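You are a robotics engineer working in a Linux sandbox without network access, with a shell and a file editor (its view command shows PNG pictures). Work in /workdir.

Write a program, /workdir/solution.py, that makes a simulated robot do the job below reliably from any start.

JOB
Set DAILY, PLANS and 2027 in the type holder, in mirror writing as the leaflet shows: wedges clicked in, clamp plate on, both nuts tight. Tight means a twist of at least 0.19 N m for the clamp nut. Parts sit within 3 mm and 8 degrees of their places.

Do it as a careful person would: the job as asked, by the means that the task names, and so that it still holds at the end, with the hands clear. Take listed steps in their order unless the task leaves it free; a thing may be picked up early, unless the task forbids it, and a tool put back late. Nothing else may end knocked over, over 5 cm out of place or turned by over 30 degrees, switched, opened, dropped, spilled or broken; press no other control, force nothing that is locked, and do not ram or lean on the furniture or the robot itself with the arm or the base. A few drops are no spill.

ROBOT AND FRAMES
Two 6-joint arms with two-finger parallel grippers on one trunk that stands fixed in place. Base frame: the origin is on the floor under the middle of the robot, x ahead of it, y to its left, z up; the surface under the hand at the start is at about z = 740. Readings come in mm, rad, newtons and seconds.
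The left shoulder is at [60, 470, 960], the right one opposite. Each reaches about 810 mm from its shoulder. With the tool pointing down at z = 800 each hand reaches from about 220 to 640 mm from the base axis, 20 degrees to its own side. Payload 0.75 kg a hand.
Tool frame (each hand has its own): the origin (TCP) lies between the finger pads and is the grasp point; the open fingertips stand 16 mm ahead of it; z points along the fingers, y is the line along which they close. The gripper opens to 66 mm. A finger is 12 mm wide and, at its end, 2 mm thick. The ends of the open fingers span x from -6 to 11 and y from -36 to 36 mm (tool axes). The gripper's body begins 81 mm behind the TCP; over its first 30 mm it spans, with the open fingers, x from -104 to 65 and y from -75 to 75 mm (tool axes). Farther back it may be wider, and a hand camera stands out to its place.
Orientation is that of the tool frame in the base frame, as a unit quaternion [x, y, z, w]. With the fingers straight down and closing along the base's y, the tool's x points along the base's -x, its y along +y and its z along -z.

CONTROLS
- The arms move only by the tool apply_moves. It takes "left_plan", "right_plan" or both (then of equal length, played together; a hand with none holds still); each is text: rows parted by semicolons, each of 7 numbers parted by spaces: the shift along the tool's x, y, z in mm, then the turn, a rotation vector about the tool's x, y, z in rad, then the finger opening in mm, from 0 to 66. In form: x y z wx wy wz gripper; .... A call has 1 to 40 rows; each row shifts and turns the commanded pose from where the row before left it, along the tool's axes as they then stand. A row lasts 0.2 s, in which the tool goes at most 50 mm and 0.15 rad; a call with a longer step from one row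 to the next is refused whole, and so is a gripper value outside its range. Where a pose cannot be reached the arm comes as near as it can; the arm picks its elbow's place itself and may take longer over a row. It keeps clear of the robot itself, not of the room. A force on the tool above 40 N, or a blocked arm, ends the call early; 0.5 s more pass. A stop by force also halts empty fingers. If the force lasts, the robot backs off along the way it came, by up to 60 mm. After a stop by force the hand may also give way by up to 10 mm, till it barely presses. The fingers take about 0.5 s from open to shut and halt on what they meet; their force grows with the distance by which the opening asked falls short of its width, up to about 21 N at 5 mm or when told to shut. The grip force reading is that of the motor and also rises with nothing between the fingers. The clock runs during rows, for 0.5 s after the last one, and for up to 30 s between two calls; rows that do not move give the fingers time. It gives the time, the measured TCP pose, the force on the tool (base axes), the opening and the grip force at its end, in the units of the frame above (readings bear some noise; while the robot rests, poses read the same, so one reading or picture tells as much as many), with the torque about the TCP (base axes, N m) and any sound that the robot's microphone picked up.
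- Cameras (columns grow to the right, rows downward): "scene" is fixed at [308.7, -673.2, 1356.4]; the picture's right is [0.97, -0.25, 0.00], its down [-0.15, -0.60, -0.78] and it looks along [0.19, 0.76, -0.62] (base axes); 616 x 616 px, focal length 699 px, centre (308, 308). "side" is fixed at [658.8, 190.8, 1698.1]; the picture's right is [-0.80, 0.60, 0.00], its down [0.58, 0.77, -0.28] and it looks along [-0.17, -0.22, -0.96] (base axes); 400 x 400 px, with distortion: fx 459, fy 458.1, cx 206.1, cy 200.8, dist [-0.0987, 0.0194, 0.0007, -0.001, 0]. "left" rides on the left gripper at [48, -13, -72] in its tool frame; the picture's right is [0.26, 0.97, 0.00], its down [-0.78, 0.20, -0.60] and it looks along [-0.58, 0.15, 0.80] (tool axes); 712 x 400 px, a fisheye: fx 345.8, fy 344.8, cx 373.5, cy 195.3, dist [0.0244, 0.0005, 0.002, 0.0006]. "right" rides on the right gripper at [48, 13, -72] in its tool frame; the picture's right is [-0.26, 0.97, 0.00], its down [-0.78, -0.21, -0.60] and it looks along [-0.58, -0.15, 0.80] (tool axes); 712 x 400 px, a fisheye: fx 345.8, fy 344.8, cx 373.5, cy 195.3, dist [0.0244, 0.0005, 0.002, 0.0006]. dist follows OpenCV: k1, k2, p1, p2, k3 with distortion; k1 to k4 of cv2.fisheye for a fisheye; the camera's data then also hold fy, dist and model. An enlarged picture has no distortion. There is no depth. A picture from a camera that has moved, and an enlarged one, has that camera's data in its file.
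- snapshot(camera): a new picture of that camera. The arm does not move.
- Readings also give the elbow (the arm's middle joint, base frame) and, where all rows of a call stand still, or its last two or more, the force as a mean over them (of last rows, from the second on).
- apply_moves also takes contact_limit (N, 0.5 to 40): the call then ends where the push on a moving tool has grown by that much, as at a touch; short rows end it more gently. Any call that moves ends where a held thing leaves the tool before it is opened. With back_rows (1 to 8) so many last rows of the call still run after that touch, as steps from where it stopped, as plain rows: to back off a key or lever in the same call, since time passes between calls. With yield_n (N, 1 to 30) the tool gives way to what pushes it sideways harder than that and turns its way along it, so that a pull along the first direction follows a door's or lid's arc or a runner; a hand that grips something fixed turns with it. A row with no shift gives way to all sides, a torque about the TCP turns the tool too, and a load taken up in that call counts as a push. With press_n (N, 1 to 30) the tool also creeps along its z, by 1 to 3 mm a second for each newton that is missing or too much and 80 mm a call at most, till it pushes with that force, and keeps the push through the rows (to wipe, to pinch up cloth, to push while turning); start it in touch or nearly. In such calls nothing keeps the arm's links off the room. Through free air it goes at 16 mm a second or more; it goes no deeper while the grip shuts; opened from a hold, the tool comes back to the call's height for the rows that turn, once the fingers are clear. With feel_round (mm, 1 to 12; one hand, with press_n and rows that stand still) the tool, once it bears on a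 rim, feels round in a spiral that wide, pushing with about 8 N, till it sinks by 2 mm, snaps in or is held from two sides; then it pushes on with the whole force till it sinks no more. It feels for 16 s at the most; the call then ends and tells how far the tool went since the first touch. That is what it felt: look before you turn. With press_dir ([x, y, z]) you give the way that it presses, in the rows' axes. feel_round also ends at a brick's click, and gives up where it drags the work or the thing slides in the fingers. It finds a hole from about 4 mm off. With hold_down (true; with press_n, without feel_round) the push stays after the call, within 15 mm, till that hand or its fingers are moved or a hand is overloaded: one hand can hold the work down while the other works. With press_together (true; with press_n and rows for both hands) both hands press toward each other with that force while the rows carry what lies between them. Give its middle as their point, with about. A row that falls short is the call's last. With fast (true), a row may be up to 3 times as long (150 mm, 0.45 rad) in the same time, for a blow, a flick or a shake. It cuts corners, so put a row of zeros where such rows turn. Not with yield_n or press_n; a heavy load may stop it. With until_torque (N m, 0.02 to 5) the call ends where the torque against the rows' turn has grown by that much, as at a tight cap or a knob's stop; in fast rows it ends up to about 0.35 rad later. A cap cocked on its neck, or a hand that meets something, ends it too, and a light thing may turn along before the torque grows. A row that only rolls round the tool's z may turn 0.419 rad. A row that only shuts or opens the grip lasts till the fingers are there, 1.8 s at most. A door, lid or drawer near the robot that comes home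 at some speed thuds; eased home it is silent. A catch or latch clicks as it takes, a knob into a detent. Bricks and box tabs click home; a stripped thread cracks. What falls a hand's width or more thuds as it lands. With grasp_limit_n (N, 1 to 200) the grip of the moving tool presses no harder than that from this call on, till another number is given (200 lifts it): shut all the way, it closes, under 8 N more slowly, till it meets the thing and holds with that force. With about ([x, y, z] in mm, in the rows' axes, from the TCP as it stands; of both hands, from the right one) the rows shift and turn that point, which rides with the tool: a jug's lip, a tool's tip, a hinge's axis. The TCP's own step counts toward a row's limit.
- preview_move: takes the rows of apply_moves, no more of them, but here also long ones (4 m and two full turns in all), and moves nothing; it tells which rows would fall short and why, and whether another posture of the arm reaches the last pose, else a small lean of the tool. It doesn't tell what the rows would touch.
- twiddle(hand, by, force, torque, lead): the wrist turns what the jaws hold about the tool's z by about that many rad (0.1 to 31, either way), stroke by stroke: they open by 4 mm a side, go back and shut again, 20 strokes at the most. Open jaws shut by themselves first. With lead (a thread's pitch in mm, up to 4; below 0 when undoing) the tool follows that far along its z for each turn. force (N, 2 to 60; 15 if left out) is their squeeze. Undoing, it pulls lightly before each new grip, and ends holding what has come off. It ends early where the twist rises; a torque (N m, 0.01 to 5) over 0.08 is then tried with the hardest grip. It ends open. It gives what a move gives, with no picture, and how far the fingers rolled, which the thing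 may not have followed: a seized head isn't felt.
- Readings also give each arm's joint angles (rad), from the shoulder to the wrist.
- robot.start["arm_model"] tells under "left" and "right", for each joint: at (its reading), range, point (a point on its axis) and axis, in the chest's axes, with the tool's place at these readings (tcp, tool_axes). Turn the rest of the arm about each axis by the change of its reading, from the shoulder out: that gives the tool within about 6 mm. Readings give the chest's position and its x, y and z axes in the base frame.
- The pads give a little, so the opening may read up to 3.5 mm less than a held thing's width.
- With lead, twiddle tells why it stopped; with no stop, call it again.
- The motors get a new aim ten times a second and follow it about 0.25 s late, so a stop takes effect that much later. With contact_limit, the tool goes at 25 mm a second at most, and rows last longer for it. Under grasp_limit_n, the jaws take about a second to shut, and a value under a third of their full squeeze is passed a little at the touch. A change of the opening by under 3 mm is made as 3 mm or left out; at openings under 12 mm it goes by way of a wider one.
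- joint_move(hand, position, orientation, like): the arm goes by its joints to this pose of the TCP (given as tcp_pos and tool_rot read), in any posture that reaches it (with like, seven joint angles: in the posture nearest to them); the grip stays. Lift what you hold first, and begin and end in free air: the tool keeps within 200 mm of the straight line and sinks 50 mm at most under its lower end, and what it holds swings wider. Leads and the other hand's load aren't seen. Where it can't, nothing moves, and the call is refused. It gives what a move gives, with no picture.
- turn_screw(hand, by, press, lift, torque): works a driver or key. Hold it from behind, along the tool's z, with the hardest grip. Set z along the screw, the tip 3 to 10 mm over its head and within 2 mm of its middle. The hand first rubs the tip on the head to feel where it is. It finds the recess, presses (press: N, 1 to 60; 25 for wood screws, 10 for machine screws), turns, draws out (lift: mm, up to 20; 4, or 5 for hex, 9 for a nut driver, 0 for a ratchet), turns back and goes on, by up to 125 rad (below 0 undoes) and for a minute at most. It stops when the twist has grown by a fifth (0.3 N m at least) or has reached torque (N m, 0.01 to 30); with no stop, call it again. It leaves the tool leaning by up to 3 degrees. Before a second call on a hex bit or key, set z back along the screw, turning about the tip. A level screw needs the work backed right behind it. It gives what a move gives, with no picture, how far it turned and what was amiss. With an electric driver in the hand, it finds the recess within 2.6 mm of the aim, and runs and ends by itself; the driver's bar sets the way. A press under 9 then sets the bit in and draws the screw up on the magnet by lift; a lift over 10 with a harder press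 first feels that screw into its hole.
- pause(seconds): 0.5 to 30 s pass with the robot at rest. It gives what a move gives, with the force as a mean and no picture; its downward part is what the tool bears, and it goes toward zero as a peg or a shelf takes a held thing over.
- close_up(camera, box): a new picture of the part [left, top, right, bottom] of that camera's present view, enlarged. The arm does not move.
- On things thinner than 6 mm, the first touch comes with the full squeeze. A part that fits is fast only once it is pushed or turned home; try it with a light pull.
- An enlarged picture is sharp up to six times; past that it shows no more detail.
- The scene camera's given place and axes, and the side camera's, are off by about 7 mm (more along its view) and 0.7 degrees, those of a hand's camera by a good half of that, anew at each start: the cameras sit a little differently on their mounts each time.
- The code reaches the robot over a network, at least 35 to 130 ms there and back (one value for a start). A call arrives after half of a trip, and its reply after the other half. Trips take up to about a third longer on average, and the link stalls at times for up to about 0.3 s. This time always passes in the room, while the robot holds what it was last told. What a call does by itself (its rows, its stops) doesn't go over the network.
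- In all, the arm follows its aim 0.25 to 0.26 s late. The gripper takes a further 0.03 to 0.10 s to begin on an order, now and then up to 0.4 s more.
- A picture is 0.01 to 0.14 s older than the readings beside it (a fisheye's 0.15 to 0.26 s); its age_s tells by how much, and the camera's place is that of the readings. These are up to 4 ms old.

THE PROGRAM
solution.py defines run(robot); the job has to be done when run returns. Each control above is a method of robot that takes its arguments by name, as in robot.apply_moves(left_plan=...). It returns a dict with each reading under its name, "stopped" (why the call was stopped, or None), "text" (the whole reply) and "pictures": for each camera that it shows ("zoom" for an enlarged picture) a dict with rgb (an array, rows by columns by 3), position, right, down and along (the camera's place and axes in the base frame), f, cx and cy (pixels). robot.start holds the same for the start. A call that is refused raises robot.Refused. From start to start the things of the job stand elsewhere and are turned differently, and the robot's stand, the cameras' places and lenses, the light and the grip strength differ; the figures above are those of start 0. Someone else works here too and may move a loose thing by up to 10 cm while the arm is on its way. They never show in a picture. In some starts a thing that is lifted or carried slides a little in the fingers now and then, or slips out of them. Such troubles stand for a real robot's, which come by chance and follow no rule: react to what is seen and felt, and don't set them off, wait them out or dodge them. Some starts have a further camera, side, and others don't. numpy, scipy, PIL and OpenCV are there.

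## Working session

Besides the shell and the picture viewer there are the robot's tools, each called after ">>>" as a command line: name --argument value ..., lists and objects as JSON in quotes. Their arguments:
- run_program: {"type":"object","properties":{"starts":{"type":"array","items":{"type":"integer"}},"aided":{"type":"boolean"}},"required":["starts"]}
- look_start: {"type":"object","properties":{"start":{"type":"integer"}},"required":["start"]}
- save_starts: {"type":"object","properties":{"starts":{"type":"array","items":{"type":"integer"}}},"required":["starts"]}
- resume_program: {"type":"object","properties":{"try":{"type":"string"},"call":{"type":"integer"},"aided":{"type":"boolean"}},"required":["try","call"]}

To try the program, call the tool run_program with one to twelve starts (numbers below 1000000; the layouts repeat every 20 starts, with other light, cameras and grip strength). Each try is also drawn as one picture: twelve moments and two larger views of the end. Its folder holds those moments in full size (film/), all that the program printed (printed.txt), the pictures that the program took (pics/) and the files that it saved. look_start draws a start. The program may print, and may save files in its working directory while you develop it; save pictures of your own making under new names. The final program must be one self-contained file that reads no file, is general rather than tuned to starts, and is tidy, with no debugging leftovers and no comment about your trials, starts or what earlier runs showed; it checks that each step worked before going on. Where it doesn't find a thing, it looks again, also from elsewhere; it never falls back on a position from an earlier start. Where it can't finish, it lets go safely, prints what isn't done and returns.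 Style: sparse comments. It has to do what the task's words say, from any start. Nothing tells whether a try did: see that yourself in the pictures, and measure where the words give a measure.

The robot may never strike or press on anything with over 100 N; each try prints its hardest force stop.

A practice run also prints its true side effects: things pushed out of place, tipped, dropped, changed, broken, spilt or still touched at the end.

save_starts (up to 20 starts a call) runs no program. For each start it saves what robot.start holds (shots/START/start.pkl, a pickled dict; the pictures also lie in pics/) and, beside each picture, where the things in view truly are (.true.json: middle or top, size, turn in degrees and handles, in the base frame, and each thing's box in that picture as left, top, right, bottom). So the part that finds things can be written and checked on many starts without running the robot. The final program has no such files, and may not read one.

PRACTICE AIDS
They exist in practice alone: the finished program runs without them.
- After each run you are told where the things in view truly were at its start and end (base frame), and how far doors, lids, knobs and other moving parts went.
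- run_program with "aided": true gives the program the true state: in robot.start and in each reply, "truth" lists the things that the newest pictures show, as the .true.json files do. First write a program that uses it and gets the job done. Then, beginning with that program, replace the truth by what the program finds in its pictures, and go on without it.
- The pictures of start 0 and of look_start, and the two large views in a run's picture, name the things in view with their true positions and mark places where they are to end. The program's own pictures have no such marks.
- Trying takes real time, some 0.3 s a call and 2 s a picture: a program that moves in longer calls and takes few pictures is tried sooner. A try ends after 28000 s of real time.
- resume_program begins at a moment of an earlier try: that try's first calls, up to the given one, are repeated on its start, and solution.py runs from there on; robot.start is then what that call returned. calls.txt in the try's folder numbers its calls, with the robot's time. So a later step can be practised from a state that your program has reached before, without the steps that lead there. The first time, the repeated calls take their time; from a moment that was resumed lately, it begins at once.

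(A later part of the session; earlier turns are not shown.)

```bash
cd /workdir && wc -l src/*.py dev/*.py && cat dev/build.py dev/tail.py
```

```text
   116 src/a_geom.py
   308 src/b_vision.py
   251 src/c_arm.py
   430 src/d_job.py
    10 dev/an1.py
    28 dev/an2.py
    17 dev/an3.py
     9 dev/an4.py
    26 dev/an5.py
    18 dev/an6.py
    14 dev/build.py
    10 dev/e1.py
    45 dev/e2.py
    67 dev/e3.py
    30 dev/e4.py
    19 dev/fing.py
    49 dev/geo1.py
    62 dev/geo2.py
    30 dev/glyph.py
    38 dev/kin.py
    32 dev/ld.py
    23 dev/lead.py
    25 dev/lib0.py
    27 dev/lib1.py
    18 dev/lib2.py
    10 dev/mont.py
    10 dev/off.py
    21 dev/rect.py
     8 dev/show.py
     5 dev/sv.py
   117 dev/tail.py
    89 dev/vis0.py
  1962 total
"""build.py [--final] [--exp file] [--resume RUN CALL]"""
import sys,glob,pickle,zlib,base64
a=sys.argv
s='\n\n'.join(open(f).read() for f in sorted(glob.glob('/workdir/src/*.py')))
if '--final' not in a:
    r=None
    if '--resume' in a:
        i=a.index('--resume'); c=int(a[i+2]); C=pickle.load(open(f'/workdir/runs/{a[i+1]}/log.pkl','rb'))['check']
        r=(c,base64.b64encode(zlib.compress(C[c])).decode())
    s+='\nRESUME=%r\nQUIET=%r\n'%(r,open('/workdir/dev/quiet.txt').read().split())
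    if '--exp' in a: s+=open(a[a.index('--exp')+1]).read()
    elif r: s+='def experiment(job): job.work()\n'
    s+=open('/workdir/dev/tail.py').read()
open('/workdir/solution.py','w').write(s); compile(s,'solution.py','exec')


# ---- dev hooks ----
import pickle, time, traceback, base64, zlib, io
np.set_printoptions(precision=1, suppress=True, linewidth=200, floatmode='fixed')
LOG, TEXT, COUNT, JOB, CHECK = [], [], [0], [None], {}
def say(*a):
    TEXT.append('%4d ' % COUNT[0] + ' '.join(('%.2f' % v if isinstance(v, float) else str(v)) for v in a))
def fmt(T):
    return '%s %s' % (T[:3, 3], np.degrees(rotv(T[:3, :3])))
class Proxy:
    def __init__(s, r): s.r, s.start, s.Refused = r, r.start, r.Refused
    def __getattr__(s, name):
        f = getattr(s.r, name)
        def call(**k):
            o = f(**k); COUNT[0] += 1
            LOG.append(('call', COUNT[0], name, k, {a: b for a, b in o.items() if a != 'pictures'}))
            extra = [l for l in o.get('text', '').split('\n') if l and not l.startswith(('t:', 'left_', 'right_', 'chest', 'left joints', 'right joints'))]
            if o.get('stopped') or (extra and name not in ('snapshot', 'close_up')): say('  >>', name, o.get('stopped'), '|'.join(extra)[:400])
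            return o
        return call
def hook(cls, name, before=None, after=None):
    f = getattr(cls, name, None)
    if f is None: return
    def g(s, *a, **k):
        m = before(s, *a, **k) if before else None
        o = f(s, *a, **k)
        if after: after(s, m, o, *a, **k)
        return o
    setattr(cls, name, g)
def _fb(s, path, still=0, push=None): return s.q.copy(), s.rising.copy(), s.falling.copy()
def _fa(s, m, o, path, still=0, push=None):
    free = push is None
    LOG.append(('follow', COUNT[0], s.side, dict(q0=m[0], rising=m[1], falling=m[2], path=np.array(path), q=s.q.copy(), qc=s.inverse(s.command, s.q), way=s.way.copy(), free=free, asked=s.asked, opening=s.opening)))
    T = s.tool; G = s.tool_at(path[-1])
    say('   mv', s.side[0], len(path), 'tip', apply(T, FINGERTIPS), 'err', apply(T, FINGERTIPS) - apply(G, FINGERTIPS), 'dq', np.round((s.q - path[-1]) * 1e3).astype(int), *(() if free else ('C', s.reply[s.side + '_contact_force'], 'part', (T @ s.held)[:3, 3] if s.part else '')))
hook(Arm, 'follow', _fb, _fa)
def _la(s, m, o, box=None):
    if not hasattr(s, 'm0'): s.m0 = inv(s.chain(s.q)) @ stated_pose(o.picture)
    dd = stated_pose(o.picture)[:3, 3] - (s.chain(s.q) @ s.m0)[:3, 3]
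    say('  look', s.side[0], box or '', dd if np.abs(dd).max() > 0.35 else '')
    LOG.append(('look', COUNT[0], s.side, dict(camera=o.camera.copy(), mount=s.mount.copy(), q=s.q.copy(), state=s.state.copy(), cov=s.cov.copy(), opening=s.opening, box=box)))
hook(Arm, 'look', None, _la)
FITS = []
hook(View, 'fit', None, lambda s, m, o, edges, *a, **k: FITS.append(o) if edges[0] is HOLDER else None)
def _ra(s, m, o, view, *a, **k):
    T = s.tool; b = max(FITS, key=lambda f: f[2]) if FITS else (0, 0, 0, 0.0); FITS.clear()
    LOG.append(('reg', COUNT[0], s.side, dict(camera=view.camera.copy(), covered=cv2.imencode('.png', view.covered)[1], ok=o, fit=b, q=s.q.copy(), before=m, after=T, mount=s.mount.copy())))
    say('  reg', s.side[0], o, b[2], float(b[3]), 'd', apply(T, FINGERTIPS) - apply(m, FINGERTIPS), np.degrees(rotv(T[:3, :3] @ m[:3, :3].T)))
hook(Arm, 'register', lambda s, *a, **k: s.tool, _ra)
hook(Arm, 'calibrate', None, lambda s, m, o, v: say('  cal', s.side, o, s.mount[:3, 3]))
hook(Arm, 'grip', None, lambda s, m, o, g, *a, **k: say('  grip', s.side[0], g, s.opening, s.reply[s.side + '_gripper_force']))
hook(Arm, 'roll', None, lambda s, m, o, a, *b, **k: say('  roll', float(a), 'q %.2f lead %.0f' % (s.q[5], 1e3 * (s.inverse(s.command, s.q) - s.q)[5]), 'tip', apply(s.tool, FINGERTIPS), 'M %.2f' % s.reply[s.side + '_moment'][2], s.opening))
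hook(Arm, 'settle', None, lambda s, m, o, *a, **k: say('   settled', float(o)) if o > 1 else None)
DEPTH = [0]
def _db(s, *a, **k): DEPTH[0] += 1
def _da(s, m, o, *a, **k):
    DEPTH[0] -= 1
    if o: say('  det', '; '.join('%s %s %.0f %.2f' % (f[0].name, f[1][:3, 3], np.degrees(yaw_of(f[1])), f[2]) for f in o))
hook(View, 'detect', _db, _da)
hook(View, 'refine', None, lambda s, m, o, kind, T, *a, **k: None if DEPTH[0] else say('  fit', kind.name, fmt(o[0]), 'moved', o[0][:3, 3] - T[:3, 3], float(o[1])))
def dump(job):
    def plain(o):
        if isinstance(o, Kind): return ('@kind', o.name)
        if isinstance(o, Part): return ('@part', next(i for i, p in enumerate(allparts) if p is o))
        if isinstance(o, Edges): return ('@edges', vars(o))
        if isinstance(o, Arm): return ('@arm', o.side)
        if isinstance(o, list): return [plain(v) for v in o]
        if isinstance(o, tuple): return tuple(plain(v) for v in o)
        if isinstance(o, dict): return {k: plain(v) for k, v in o.items()}
        return o
    allparts = list(job.parts)
    skip = ('robot', 'reply', 'left', 'right')
    d = lambda o: {k: plain(v) for k, v in vars(o).items() if k not in skip}
    return pickle.dumps(dict(job=d(job), parts=[d(p) for p in allparts], left=d(job.left), right=d(job.right)))
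def load(blob, robot):
    S = pickle.loads(blob); job = Job.__new__(Job); job.robot = robot
    parts = [Part.__new__(Part) for _ in S['parts']]; job.left, job.right = Arm.__new__(Arm), Arm.__new__(Arm)
    def rich(o):
        if isinstance(o, tuple) and len(o) == 2 and isinstance(o[0], str) and o[0][:1] == '@':
            if o[0] == '@edges':
                e = Edges.__new__(Edges); vars(e).update(o[1]); return e
            return KINDS[o[1]] if o[0] == '@kind' else parts[o[1]] if o[0] == '@part' else getattr(job, o[1])
        if isinstance(o, list): return [rich(v) for v in o]
        if isinstance(o, tuple): return tuple(rich(v) for v in o)
        if isinstance(o, dict): return {k: rich(v) for k, v in o.items()}
        return o
    for o, d in [(job, S['job']), (job.left, S['left']), (job.right, S['right'])] + list(zip(parts, S['parts'])): vars(o).update(rich(d))
    for p in parts: vars(p).setdefault('landmark', None)
    for a in (job.left, job.right): vars(a).setdefault('part', None); a.robot = robot; a.read(robot.start)
    return job
def mark(name):
    def before(s, *a, **k):
        JOB[0] = s
        say('==', name, *[getattr(v, 'side', getattr(getattr(v, 'kind', v), 'name', v)) for v in a if not isinstance(v, np.ndarray)])
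        try: CHECK[COUNT[0]] = dump(s)
        except Exception as e: say('nodump', e)
    return before
for _n, _f in list(vars(Job).items()):
    if callable(_f) and _n[0] != '_' and _n not in QUIET: hook(Job, _n, mark(_n))
_run = run
def print(*a, _p=print): say('PRINT', *a); _p(*a)
def run(robot):
    P = Proxy(robot); t0 = time.time()
    try:
        if RESUME:
            COUNT[0] = RESUME[0]
            JOB[0] = load(zlib.decompress(base64.b64decode(RESUME[1])), P); experiment(JOB[0])
        elif 'experiment' in globals(): experiment(Job(P))
        else: _run(P)
    except Exception:
        say(traceback.format_exc()); print(traceback.format_exc()[-200:])
    finally:
        try: CHECK[COUNT[0]] = dump(JOB[0])
        except Exception as e: say('nodump', e)
        pickle.dump(dict(log=LOG, check=CHECK), open('log.pkl', 'wb')); open('log.txt', 'w').write('\n'.join(TEXT) + '\n')
        print('calls', COUNT[0], 'real %.0f cpu %.0f' % (time.time() - t0, time.process_time()))
```

```bash
cd /workdir && cat src/a_geom.py src/b_vision.py
```

```text
"""Sets DAILY / PLANS / 2027 in the type holder, wedges the rows, fits the clamp plate and tightens its nuts.

Everything is measured in the holder's frame (mm): origin on the mat under its middle, x toward the far
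row, y toward the closed end of the channels, z up. The hand cameras tell each arm where it truly is.
"""
import cv2
import numpy as np
from numpy.lib.stride_tricks import sliding_window_view
from scipy import ndimage as ndi
from scipy.linalg import block_diag
from scipy.optimize import least_squares
from scipy.spatial.transform import Rotation

ROWS = ((45.0, 'DAILY'), (0.0, 'PLANS'), (-45.0, '2027'))
FLOOR, STOP, RAIL, BED, STUD_TOP = 12.0, 18.0, 20.0, 28.0, 41.0
CHANNEL, Y_END, Y_STOP = 13.2, 80.4, -43.6
HALF_SIZE = (68.6, 92.6)
STUDS = ((-44.0, -70.7), (44.0, -70.7))
TIP = 16.0
WORKSPACE = (470.0, 0.0, 749.0)

# Outlines of the mirrored type faces, in tenths of a millimetre.
GLYPHS = {
    'D': '-94 -81 93 -82 97 -76 97 -4 82 45 57 67 20 79 -28 77 -66 60 -84 41 -94 11 / -61 -36 -61 -3 -55 16 '
         '-41 30 -22 38 30 36 53 20 63 1 64 -38 60 -43 -55 -44',
    'A': '-94 -81 92 -24 97 -17 97 21 -78 79 -92 80 -95 47 -50 34 -44 22 -45 -26 -53 -33 -95 -47 / -14 -17 -10'
         ' 23 42 9 56 1 -8 -21',
    'I': '-93 -24 -83 -25 93 -24 97 -20 97 16 93 20 -92 20',
    'L': '-95 70 -92 -72 96 -70 95 -29 -58 -28 -61 -23 -61 71',
    'Y': '-95 -17 -18 -21 84 -79 95 -80 96 -42 33 -11 22 1 96 42 97 77 90 79 -19 17 -93 17',
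    'P': '-94 -77 -58 -81 96 -79 95 26 82 58 70 71 53 77 18 79 -8 66 -31 25 -29 -23 -32 -35 -95 -38 / 2 -36 1 '
         '5 6 25 20 36 42 39 52 35 63 21 65 -32 58 -36',
    'N': '-94 -80 92 -82 97 -77 97 -35 -11 24 -38 42 92 44 97 48 97 77 -92 79 -95 38 -90 28 31 -36 38 -43 32 '
         '-46 -92 -46',
    'S': '-81 -58 -55 -79 -45 -80 -40 -75 -35 -42 -48 -36 -56 -27 -64 -6 -64 16 -53 39 -35 41 -17 22 -4 -38 10'
         ' -61 29 -71 52 -72 76 -62 91 -40 97 -12 97 21 91 50 70 71 52 75 46 71 45 38 61 28 68 13 65 -20 56 '
         '-31 38 -30 27 -16 14 43 -4 72 -27 81 -51 81 -67 75 -86 53 -95 25 -91 -35',
    '2': '-94 -65 -68 -66 -48 -56 -19 -30 17 14 34 24 55 23 66 11 63 -15 40 -27 43 -62 52 -64 66 -59 89 -38 97'
         ' -15 97 17 90 41 67 61 24 61 4 50 -20 26 -29 10 -60 -16 -63 -13 -61 65 -93 65',
    '0': '-95 -13 -79 -46 -53 -61 -31 -66 36 -66 65 -57 85 -42 96 -17 95 22 75 49 46 60 -32 61 -72 47 -86 33 '
         '-95 12 / -64 5 -56 15 -41 21 15 24 51 19 65 8 68 -2 64 -13 51 -24 -10 -29 -45 -25 -55 -20 -63 -11',
    '7': '-94 -38 -63 -39 -30 -30 16 -7 53 20 61 21 64 16 64 -65 92 -69 97 -65 97 63 67 65 28 40 -33 10 -55 4 '
         '-92 1',
    'E': '-92 -78 96 -77 97 70 64 70 62 -35 25 -36 21 -32 20 62 8 65 -14 61 -14 -32 -18 -36 -56 -36 -61 -30 '
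         '-60 76 -91 79 -95 75',
    'K': '-94 -80 95 -81 96 -41 25 -43 19 -37 97 33 97 68 89 70 52 39 23 7 10 5 -9 24 -21 27 -25 35 -58 55 -87'
         ' 80 -96 79 -96 38 -10 -22 -11 -28 -27 -41 -92 -41 -96 -48',
}


class Failed(Exception):
    pass


def rotm(v):
    return Rotation.from_rotvec(np.asarray(v, float)).as_matrix()


def rotv(R):
    return Rotation.from_matrix(R).as_rotvec()


def pose(R, p):
    T = np.eye(4)
    T[:3, :3], T[:3, 3] = R, p
    return T


def shift(x=0.0, y=0.0, z=0.0):
    return pose(np.eye(3), [x, y, z])


def flat(x, y, z=0.0, yaw=0.0):
    return pose(rotm([0, 0, yaw]), [x, y, z])


def twist(d):
    return pose(rotm(d[3:]), d[:3])


def untwist(T):
    return np.r_[T[:3, 3], rotv(T[:3, :3])]


def inv(T):
    return pose(T[:3, :3].T, -T[:3, :3].T @ T[:3, 3])


def apply(T, X):
    return np.asarray(X, float) @ T[:3, :3].T + T[:3, 3]


def yaw_of(T):
    return np.arctan2(T[1, 0] - T[0, 1], T[0, 0] + T[1, 1])


def heading_of(tool):
    return yaw_of(tool * [1, -1, -1, 1])


def wrap(angle, period=2 * np.pi):
    return (angle + period / 2) % period - period / 2


def spread(*sigmas):
    return np.diag(np.square(np.array(sigmas, float)))


def leaning(heading, lean):
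    """Tool axes for fingers that lean from straight down toward a heading (degrees), camera on the upper side."""
    down = np.diag([1.0, -1.0, -1.0])
    return rotm([0, 0, np.radians(heading)]) @ rotm([0, -np.radians(lean), 0]) @ down


def tips_at(point, R):
    return pose(R, np.asarray(point, float) - TIP * R[:, 2])
# What may cover a spot in a picture; an outline is looked for under everything up to its own level.
FITTED, HELD, FINGER = 1, 2, 3


class Edges:
    """Points along edges, each with its direction and the side on which the even face lies."""

    def __init__(self, segments, step, shade, level, bars=None):
        X, along, inward, hiding = [], [], [], []
        for a, b, *flag in segments:
            a, b = np.array(a, float), np.array(b, float)
            length = np.linalg.norm(b - a)
            n, d = max(1, int(round(length / step))), (b - a) / length
            X += [a + (b - a) * (k + 0.5) / n for k in range(n)]
            along += [d] * n
            inward += [[-d[1], d[0], 0]] * n
            hiding += [bool(flag)] * n
        self.X, self.along, self.inward, self.hiding = map(np.array, (X, along, inward, hiding))
        self.shade, self.level, self.bars = shade, level, bars

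    def in_sight(self, eye):
        if self.bars is None:
            return np.ones(len(self.X), bool)
        ray = eye - self.X
        behind = (ray * self.inward).sum(1) < 0
        ray = np.where(np.abs(ray) < 1e-9, 1e-9, ray)[:, None]
        a, b = (self.bars[:, 0] + 0.05 - self.X[:, None]) / ray, (self.bars[:, 1] - 0.05 - self.X[:, None]) / ray
        blocked = (np.maximum(a, b).min(2) > np.maximum(np.minimum(a, b).max(2), 0)).any(1)
        return np.where(self.hiding, behind, ~blocked)


def loop(points, z):
    points = [(x, y, z) for x, y in points]
    return list(zip(points, points[1:] + points[:1]))


def rectangle(x0, x1, y0, y1):
    return np.array([(x0, y0), (x1, y0), (x1, y1), (x0, y1)], float)


def circle(x, y, r, n=24):
    a = np.arange(n) * 2 * np.pi / n
    return np.c_[np.cos(a), np.sin(a)] * r / np.cos(np.pi / n) + [x, y]


def holder_model(bevel=0.95, side=68.6, end=92.6, bed=-54.8):
    rails = [(-side, -45 - CHANNEL), (-45 + CHANNEL, -CHANNEL), (CHANNEL, 45 - CHANNEL), (45 + CHANNEL, side)]
    bars = [(a, b, Y_STOP, Y_END, RAIL) for a, b in rails]
    bars += [(-side, side, Y_END, end, RAIL), (-side - 0.5, side + 0.5, -end - 0.5, bed, BED)]
    segments = []
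    for x0, x1, y0, y1, z in bars:
        segments += loop(rectangle(x0 + bevel, x1 - bevel, y0 + bevel, y1 - bevel), z)
    segments += loop(rectangle(-side + 0.5, side - 0.5, bed, Y_STOP - bevel), STOP)
    for x, _ in ROWS:
        outline = rectangle(x - CHANNEL, x + CHANNEL, Y_STOP, Y_END)
        segments += loop(outline, FLOOR)
        for k, (a, b) in enumerate(loop(outline, 0)):
            z = (RAIL if k else STOP) - bevel
            segments.append(((*a[:2], z), (*b[:2], z), 'hiding'))
    bars.append((-side, side, bed, Y_STOP, STOP))
    return Edges(segments, 2.5, 'light', 0, np.array([[(x0, y0, 0), (x1, y1, z)] for x0, x1, y0, y1, z in bars], float))


HOLDER = holder_model()


def tone(rgb, name):
    r, g, b = np.moveaxis(rgb.astype(np.float32), -1, 0)
    return {'light': lambda: 0.3 * r + 0.5 * g + 0.2 * b, 'grey': lambda: np.minimum(np.minimum(r, g), b),
            'red': lambda: np.maximum(r - 1.6 * g + 0.4 * b, 0), 'green': lambda: np.maximum(g - r + 15, 0)}[name]()


def lattice(counts, step):
    return np.moveaxis(np.mgrid[-counts[0]:counts[0] + 1, -counts[1]:counts[1] + 1], 0, -1) * step


def raised(points, z):
    return np.concatenate([points, np.full(points.shape[:-1] + (1,), z)], -1)


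class Kind:
    """A sort of part: its box, and the bright outline on top by which it is found."""

    def __init__(self, name, size, top, shade, enough, outlines, period=2 * np.pi):
        self.name, self.size, self.top, self.shade, self.period = name, np.array(size, float), top, shade, period
        self.enough = enough
        self.outlines = []
        for k, points in enumerate(outlines):
            anticlockwise = cv2.contourArea(points.astype(np.float32), True) > 0
            self.outlines.append(points if anticlockwise == (k == 0) else points[::-1])
        self.segments = np.array([s for o in self.outlines for s in loop(o, top)])
        self.edges = Edges(self.segments, 1.0 if size[1] < 50 else 2.0, shade, HELD)
        self.reach = self.size[:2] / 2 + (-1.3 if name in GLYPHS else 2.5)
        self.step = 0.7 if size[1] < 50 else 2.0
        self.counts = (self.reach / self.step).astype(int)
        self.grid = lattice(self.counts, self.step).reshape(-1, 2)
        canvas = np.zeros((1400, 1400), np.float32)
        cv2.fillPoly(canvas, [np.round(o[:, ::-1] * 10 + 700).astype(np.int32) for o in self.outlines], 1.0)
        self.area, self.centroid = canvas.sum() / 100, (np.argwhere(canvas).mean(0) - 700) / 10
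        self.pattern = ndi.map_coordinates(cv2.GaussianBlur(canvas, (0, 0), 5), (self.grid * 10 + 700).T, order=1)

    def corners(self, pad=0.0):
        half = self.size[:2] / 2 + pad
        rim = rectangle(-half[0], half[0], -half[1], half[1])
        rim = np.vstack([np.linspace(a, b, 4, endpoint=False) for a, b in zip(rim, np.roll(rim, -1, 0))])
        return np.vstack([raised(rim, z) for z in (0, self.top)])


KINDS = {name: Kind(name, (25, 25 if name.isdigit() else 20, 29), 31.0, 'light', 0.75,
                    [np.array(part.split(), float).reshape(-1, 2) / 9.9 for part in text.split('/')],
                    np.pi if name in 'INS0' else 2 * np.pi) for name, text in GLYPHS.items()}
KINDS['wedge'] = Kind('wedge', (25, 22, 16), 16.0, 'red', 0.75, [rectangle(-12.5, 12.5, -11, 11)], np.pi)
KINDS['nut'] = Kind('nut', (24, 24, 10), 10.0, 'grey', 0.6, [circle(0, 0, 12, 48), circle(0, 0, 3.1, 16)], 1e-6)
KINDS['plate'] = Kind('plate', (64, 124, 4), 4.0, 'green', 0.6,
                      [rectangle(-31.9, 31.9, -61.9, 61.9), circle(14, 44, 3.7), circle(14, -44, 3.7)])
KNOB = np.array([2.0, 0.0])


def likeness(samples, pattern, seen=None):
    weight = np.ones(samples.shape) if seen is None else seen.astype(float)
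    total = weight.sum(-1, keepdims=True) + 1e-9
    a = (samples - (samples * weight).sum(-1, keepdims=True) / total) * weight
    b = (pattern - (pattern * weight).sum(-1, keepdims=True) / total) * weight
    return (a * b).sum(-1) / np.sqrt((a * a).sum(-1) * (b * b).sum(-1) + 1e-6)


class View:
    """A picture, its camera's pose in the holder's frame, and a mask of what is covered in it."""

    def __init__(self, picture, camera):
        self.picture, self.camera = picture, camera
        self.covered = np.zeros(picture['rgb'].shape[:2], np.uint8)
        self.tones = {}

    def tone(self, name):
        if name not in self.tones:
            self.tones[name] = tone(self.picture['rgb'], name)
        return self.tones[name]

    def pixels(self, X, T=np.eye(4)):
        p = self.picture
        x, y, z = np.moveaxis(apply(inv(self.camera) @ T, X), -1, 0)
        if p.get('model') == 'fisheye':
            r = np.hypot(x, y) + 1e-9
            t = np.arctan2(r, z)
            scale = t * np.polyval([*p['dist'][::-1], 1], t * t) / r
        else:
            scale = 1 / np.maximum(z, 1e-3)
        return np.stack([p['cx'] + p['f'] * x * scale, p['cy'] + p.get('fy', p['f']) * y * scale], -1) - 0.5

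    def sample(self, image, u, outside=None):
        if outside is None:
            return ndi.map_coordinates(image, [u[..., 1], u[..., 0]], order=1, mode='nearest')
        return ndi.map_coordinates(image, [u[..., 1], u[..., 0]], order=0, cval=outside)

    def seen(self, u, level=HELD):
        return self.sample(self.covered, u, FINGER) <= level

    def cover(self, X, T, level):
        u = np.clip(self.pixels(X, T), -4000, 4000).astype(np.int32)
        self.covered = np.maximum(self.covered, cv2.fillConvexPoly(np.zeros_like(self.covered), cv2.convexHull(u), level))

    def cover_fingers(self, tool, opening):
        for sign in (-1, 1):
            corners = np.array([(24, 60, -52), (22, 25, -45), (7, 1, 17), (6, -0.5, 17), (-7, -0.5, 17),
                                (-32, 2, -50), (-20, 70, -50), (24, 60, -52)], float)
            corners[:, 1] = sign * (corners[:, 1] + opening / 2)
            X = np.vstack([np.linspace(a, b, 10) for a, b in zip(corners, corners[1:])])
            outline = [np.clip(self.pixels(X, tool), -4000, 4000).astype(np.int32)]
            cv2.fillPoly(self.covered, outline, FINGER)
            cv2.polylines(self.covered, outline, True, FINGER, int(self.picture['f'] / 35))

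    def plan(self, shade, z, centre, half, scale):
        """The picture as seen from above at a height; rows run along x and columns along y."""
        steps = np.arange(-half, half, 1 / scale)
        X = np.stack([*np.meshgrid(centre[0] + steps, centre[1] + steps, indexing='ij'),
                      np.full((len(steps),) * 2, z)], -1)
        u = self.pixels(X)
        return self.sample(self.tone(shade), u), self.seen(u), X

    def profiles(self, edges, T, offsets, reach):
        """For each edge point in view, how much each offset along its normal looks like the end of the even face."""
        keep = edges.in_sight((inv(T) @ self.camera)[:3, 3]) & self.seen(self.pixels(edges.X, T), edges.level)
        X = edges.X[keep]
        u = self.pixels(X, T)
        t = self.pixels(X + 0.2 * edges.along[keep], T) - u
        t /= np.linalg.norm(t, axis=1, keepdims=True) + 1e-9
        n = np.c_[-t[:, 1], t[:, 0]]
        n *= np.sign(((u - self.pixels(X + 0.2 * edges.inward[keep], T)) * n).sum(1, keepdims=True))
        line = u[:, None] + n[:, None] * offsets[:, None]
        values = sum(self.sample(self.tone(edges.shade), line + k * t[:, None]) for k in (-1.5, 0, 1.5)) / 3
        slope = ndi.gaussian_filter1d(values, 1.2, axis=1, order=1) * 2
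        inside = np.roll(values, 6, 1)
        strength, full = (-slope, 0.08) if edges.bars is None else (np.abs(slope), 0.03)
        strength = strength / (inside + 25)
        before = np.roll(ndi.maximum_filter1d(np.abs(slope), 6, axis=1), 8, 1) / (inside + 25)
        a, c = np.roll(strength, 1, 1), np.roll(strength, -1, 1)
        peak = (strength >= a) & (strength > c)
        seen = self.seen(line, edges.level)
        usable = seen & (np.abs(offsets) <= reach) & (inside > 0.3 * np.percentile(values[seen] if seen.any() else 0, 90))
        score = np.clip((strength - 1.2 * before - 0.008) / full, 0, 1) * peak * usable
        exact = offsets + 0.25 * (a - c) / np.minimum(a - 2 * strength + c, -1e-9)
        return X, u, n, np.where(peak, exact, offsets), score

    def fit(self, outlines, T, prior, reach):
        """Refines a pose on edges. Returns it, its covariance, and the number and share of points that agree."""
        information, d = np.linalg.inv(prior), np.zeros(6)
        steps = np.diag([0.01] * 3 + [1e-4] * 3)
        for k, radius in enumerate([reach] + [r for r in (10, 7, 5, 3.5, 2.5, 2.5) if r < reach]):
            offsets = np.arange(-radius - 7, radius + 3.1, 0.5)
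            X, u, n, exact, score = map(np.concatenate, zip(*(self.profiles(edges, T @ twist(d), offsets, radius)
                                                              for edges in outlines)))
            if len(X) < 10:
                return T, prior, 0, 0.0
            expected, width = np.zeros(len(u)), radius / 2
            if k == 0 and reach > 6:
                expected, width = n @ best_shift(n, offsets, score, reach), 4.0
            best = np.arange(len(u)), (score * np.exp(-0.5 * ((offsets - expected[:, None]) / width) ** 2)).argmax(1)
            found, trust, error = u + n * exact[best][:, None], score[best], expected - exact[best]

            def residual(e):
                return ((self.pixels(X, T @ twist(e)) - found) * n).sum(1)
            for _ in range(3):
                r = residual(d)
                J = np.stack([(residual(d + s) - r) / s.sum() for s in steps], 1)
                w = trust / (1 + (error / (0.7 * width)) ** 2) ** 2 / max(3.0, width ** 2)
                total = (J.T * w) @ J + information
                d = d - np.linalg.solve(total, (J.T * w) @ r + information @ d)
                error = residual(d)
        agree = (np.abs(error) < 1.2) & (trust > 0.3)
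        return T @ twist(d), np.linalg.inv(total), int(agree.sum()), agree.mean()

    def likeness(self, kind, T):
        u = self.pixels(raised(kind.grid, kind.top), T)
        seen = self.seen(u)
        return likeness(self.sample(self.tone(kind.shade), u), kind.pattern, seen) if seen.mean() > 0.25 else 0.0

    def refine(self, kind, T, prior, reach=10):
        """The pose of a part near T, and how like the part the picture is there."""
        T = self.fit([kind.edges], T, prior, reach)[0]
        return T, self.likeness(kind, T)

    def locate(self, kind, T, prior, radius):
        """As refine, for a part that may lie up to a radius (mm) to the side of T."""
        n = int(radius / kind.step)
        u = self.pixels(raised(lattice(kind.counts + n, kind.step), kind.top), T)
        image, seen = (sliding_window_view(a, 2 * kind.counts + 1).reshape((2 * n + 1) ** 2, -1)
                       for a in (self.sample(self.tone(kind.shade), u), self.seen(u)))
        best = (likeness(image, kind.pattern, seen) * (seen.mean(1) > 0.25)).argmax()
        return self.refine(kind, T @ shift(*lattice((n, n), kind.step).reshape(-1, 2)[best]), prior)

    def detect(self, kinds, centre, half, base=0.0):
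        """Upright parts of kinds that share a tone and a height, as (kind, pose, likeness)."""
        shade, scale = kinds[0].shade, 2.0
        image, seen, X = self.plan(shade, base + kinds[0].top, centre, half, scale)
        size = int(scale * (8 + min(kinds[0].size[:2]))) | 1
        local = cv2.dilate(image, np.ones((size, size), np.uint8))
        mask = (image > 0.6 * local) & (local > 45) & seen
        _, _, stats, centroids = cv2.connectedComponentsWithStats(mask.astype(np.uint8))
        found = []
        for area, (column, row) in zip(stats[1:, 4] / scale ** 2, centroids[1:]):
            middle, guesses = X[0, 0, :2] + np.array([row, column]) / scale, []
            for kind in (k for k in kinds if 0.55 < area / k.area < 1.6):
                yaws = np.arange(-kind.period / 2, kind.period / 2, 0.08)
                turns = np.array([rotm([0, 0, a])[:2, :2] for a in yaws])
                points = np.einsum('aij,nj->ain', turns, kind.grid - kind.centroid) + (middle - X[0, 0, :2])[:, None]
                scores = likeness(ndi.map_coordinates(image, np.moveaxis(points, 1, 0) * scale, order=1), kind.pattern)
                for k in {scores.argmax(), (scores.argmax() + len(yaws) // 2) % len(yaws)}:
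                    guesses.append((scores[k], kind, flat(*(middle - turns[k] @ kind.centroid), base, yaws[k])))
            guesses = sorted((g for g in guesses if g[0] > 0.55), key=lambda g: -g[0])[:3]
            fits = [(kind, *self.refine(kind, T, spread(2, 2, 4, 0.01, 0.01, 0.1), 6)) for _, kind, T in guesses]
            found += sorted((f for f in fits if f[2] > f[0].enough + 0.1), key=lambda f: -f[2])[:1]
        return found

    def find_holder(self, centre, half=190):
        """The rough pose at which a bright rectangle of the holder's size lies on a dark ground."""
        image, seen, X = self.plan('light', RAIL, centre, half, 0.5)
        image, seen = np.log(image + 10) * seen, seen.astype(np.float32)
        grid = np.moveaxis(np.mgrid[-130:131:2, -130:131:2], 0, -1)
        found = []
        for yaw in np.radians(np.arange(-45, 46, 3)):
            local = grid @ rotm([0, 0, yaw])[:2, :2]
            contrasts = []
            for axis, sign in ((0, -1), (0, 1), (1, -1), (1, 1)):
                beyond = sign * local[..., axis] - HALF_SIZE[axis]
                band = (np.abs(beyond) < 12) & (np.abs(local[..., 1 - axis]) < HALF_SIZE[1 - axis])
                inner, outer = ((band & side).astype(np.float32) for side in (beyond < 0, beyond > 0))
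                a, n, b, m = (cv2.filter2D(i, -1, k / k.sum(), borderType=cv2.BORDER_CONSTANT)
                              for k in (inner, outer) for i in (image, seen))
                contrasts.append((a / (n + 1e-3) - b / (m + 1e-3)) * (np.minimum(n, m) > 0.25))
            score = np.mean(contrasts, 0) + np.min(contrasts, 0)
            best = np.unravel_index(score.argmax(), score.shape)
            found.append((score[best], flat(*X[best][:2], 0, yaw)))
        score, T = max(found, key=lambda f: f[0])
        return T if score > 0.9 else None


def best_shift(normals, offsets, score, reach):
    score = ndi.gaussian_filter1d(ndi.maximum_filter1d(score, 5, axis=1), 2.5, axis=1)
    shifts = np.mgrid[-reach:reach + 1, -reach:reach + 1].reshape(2, -1).T
    index = np.clip(np.round((shifts @ normals.T - offsets[0]) * 2).astype(int), 0, len(offsets) - 1)
    votes = score[np.arange(len(normals)), index].sum(1)
    return shifts[(votes * (1 - 0.15 * (shifts ** 2).sum(1) / reach ** 2)).argmax()]


def stated_pose(picture):
    R = Rotation.from_matrix(np.stack([picture[k] for k in ('right', 'down', 'along')], 1)).as_matrix()
    return pose(R, picture['position'])
```

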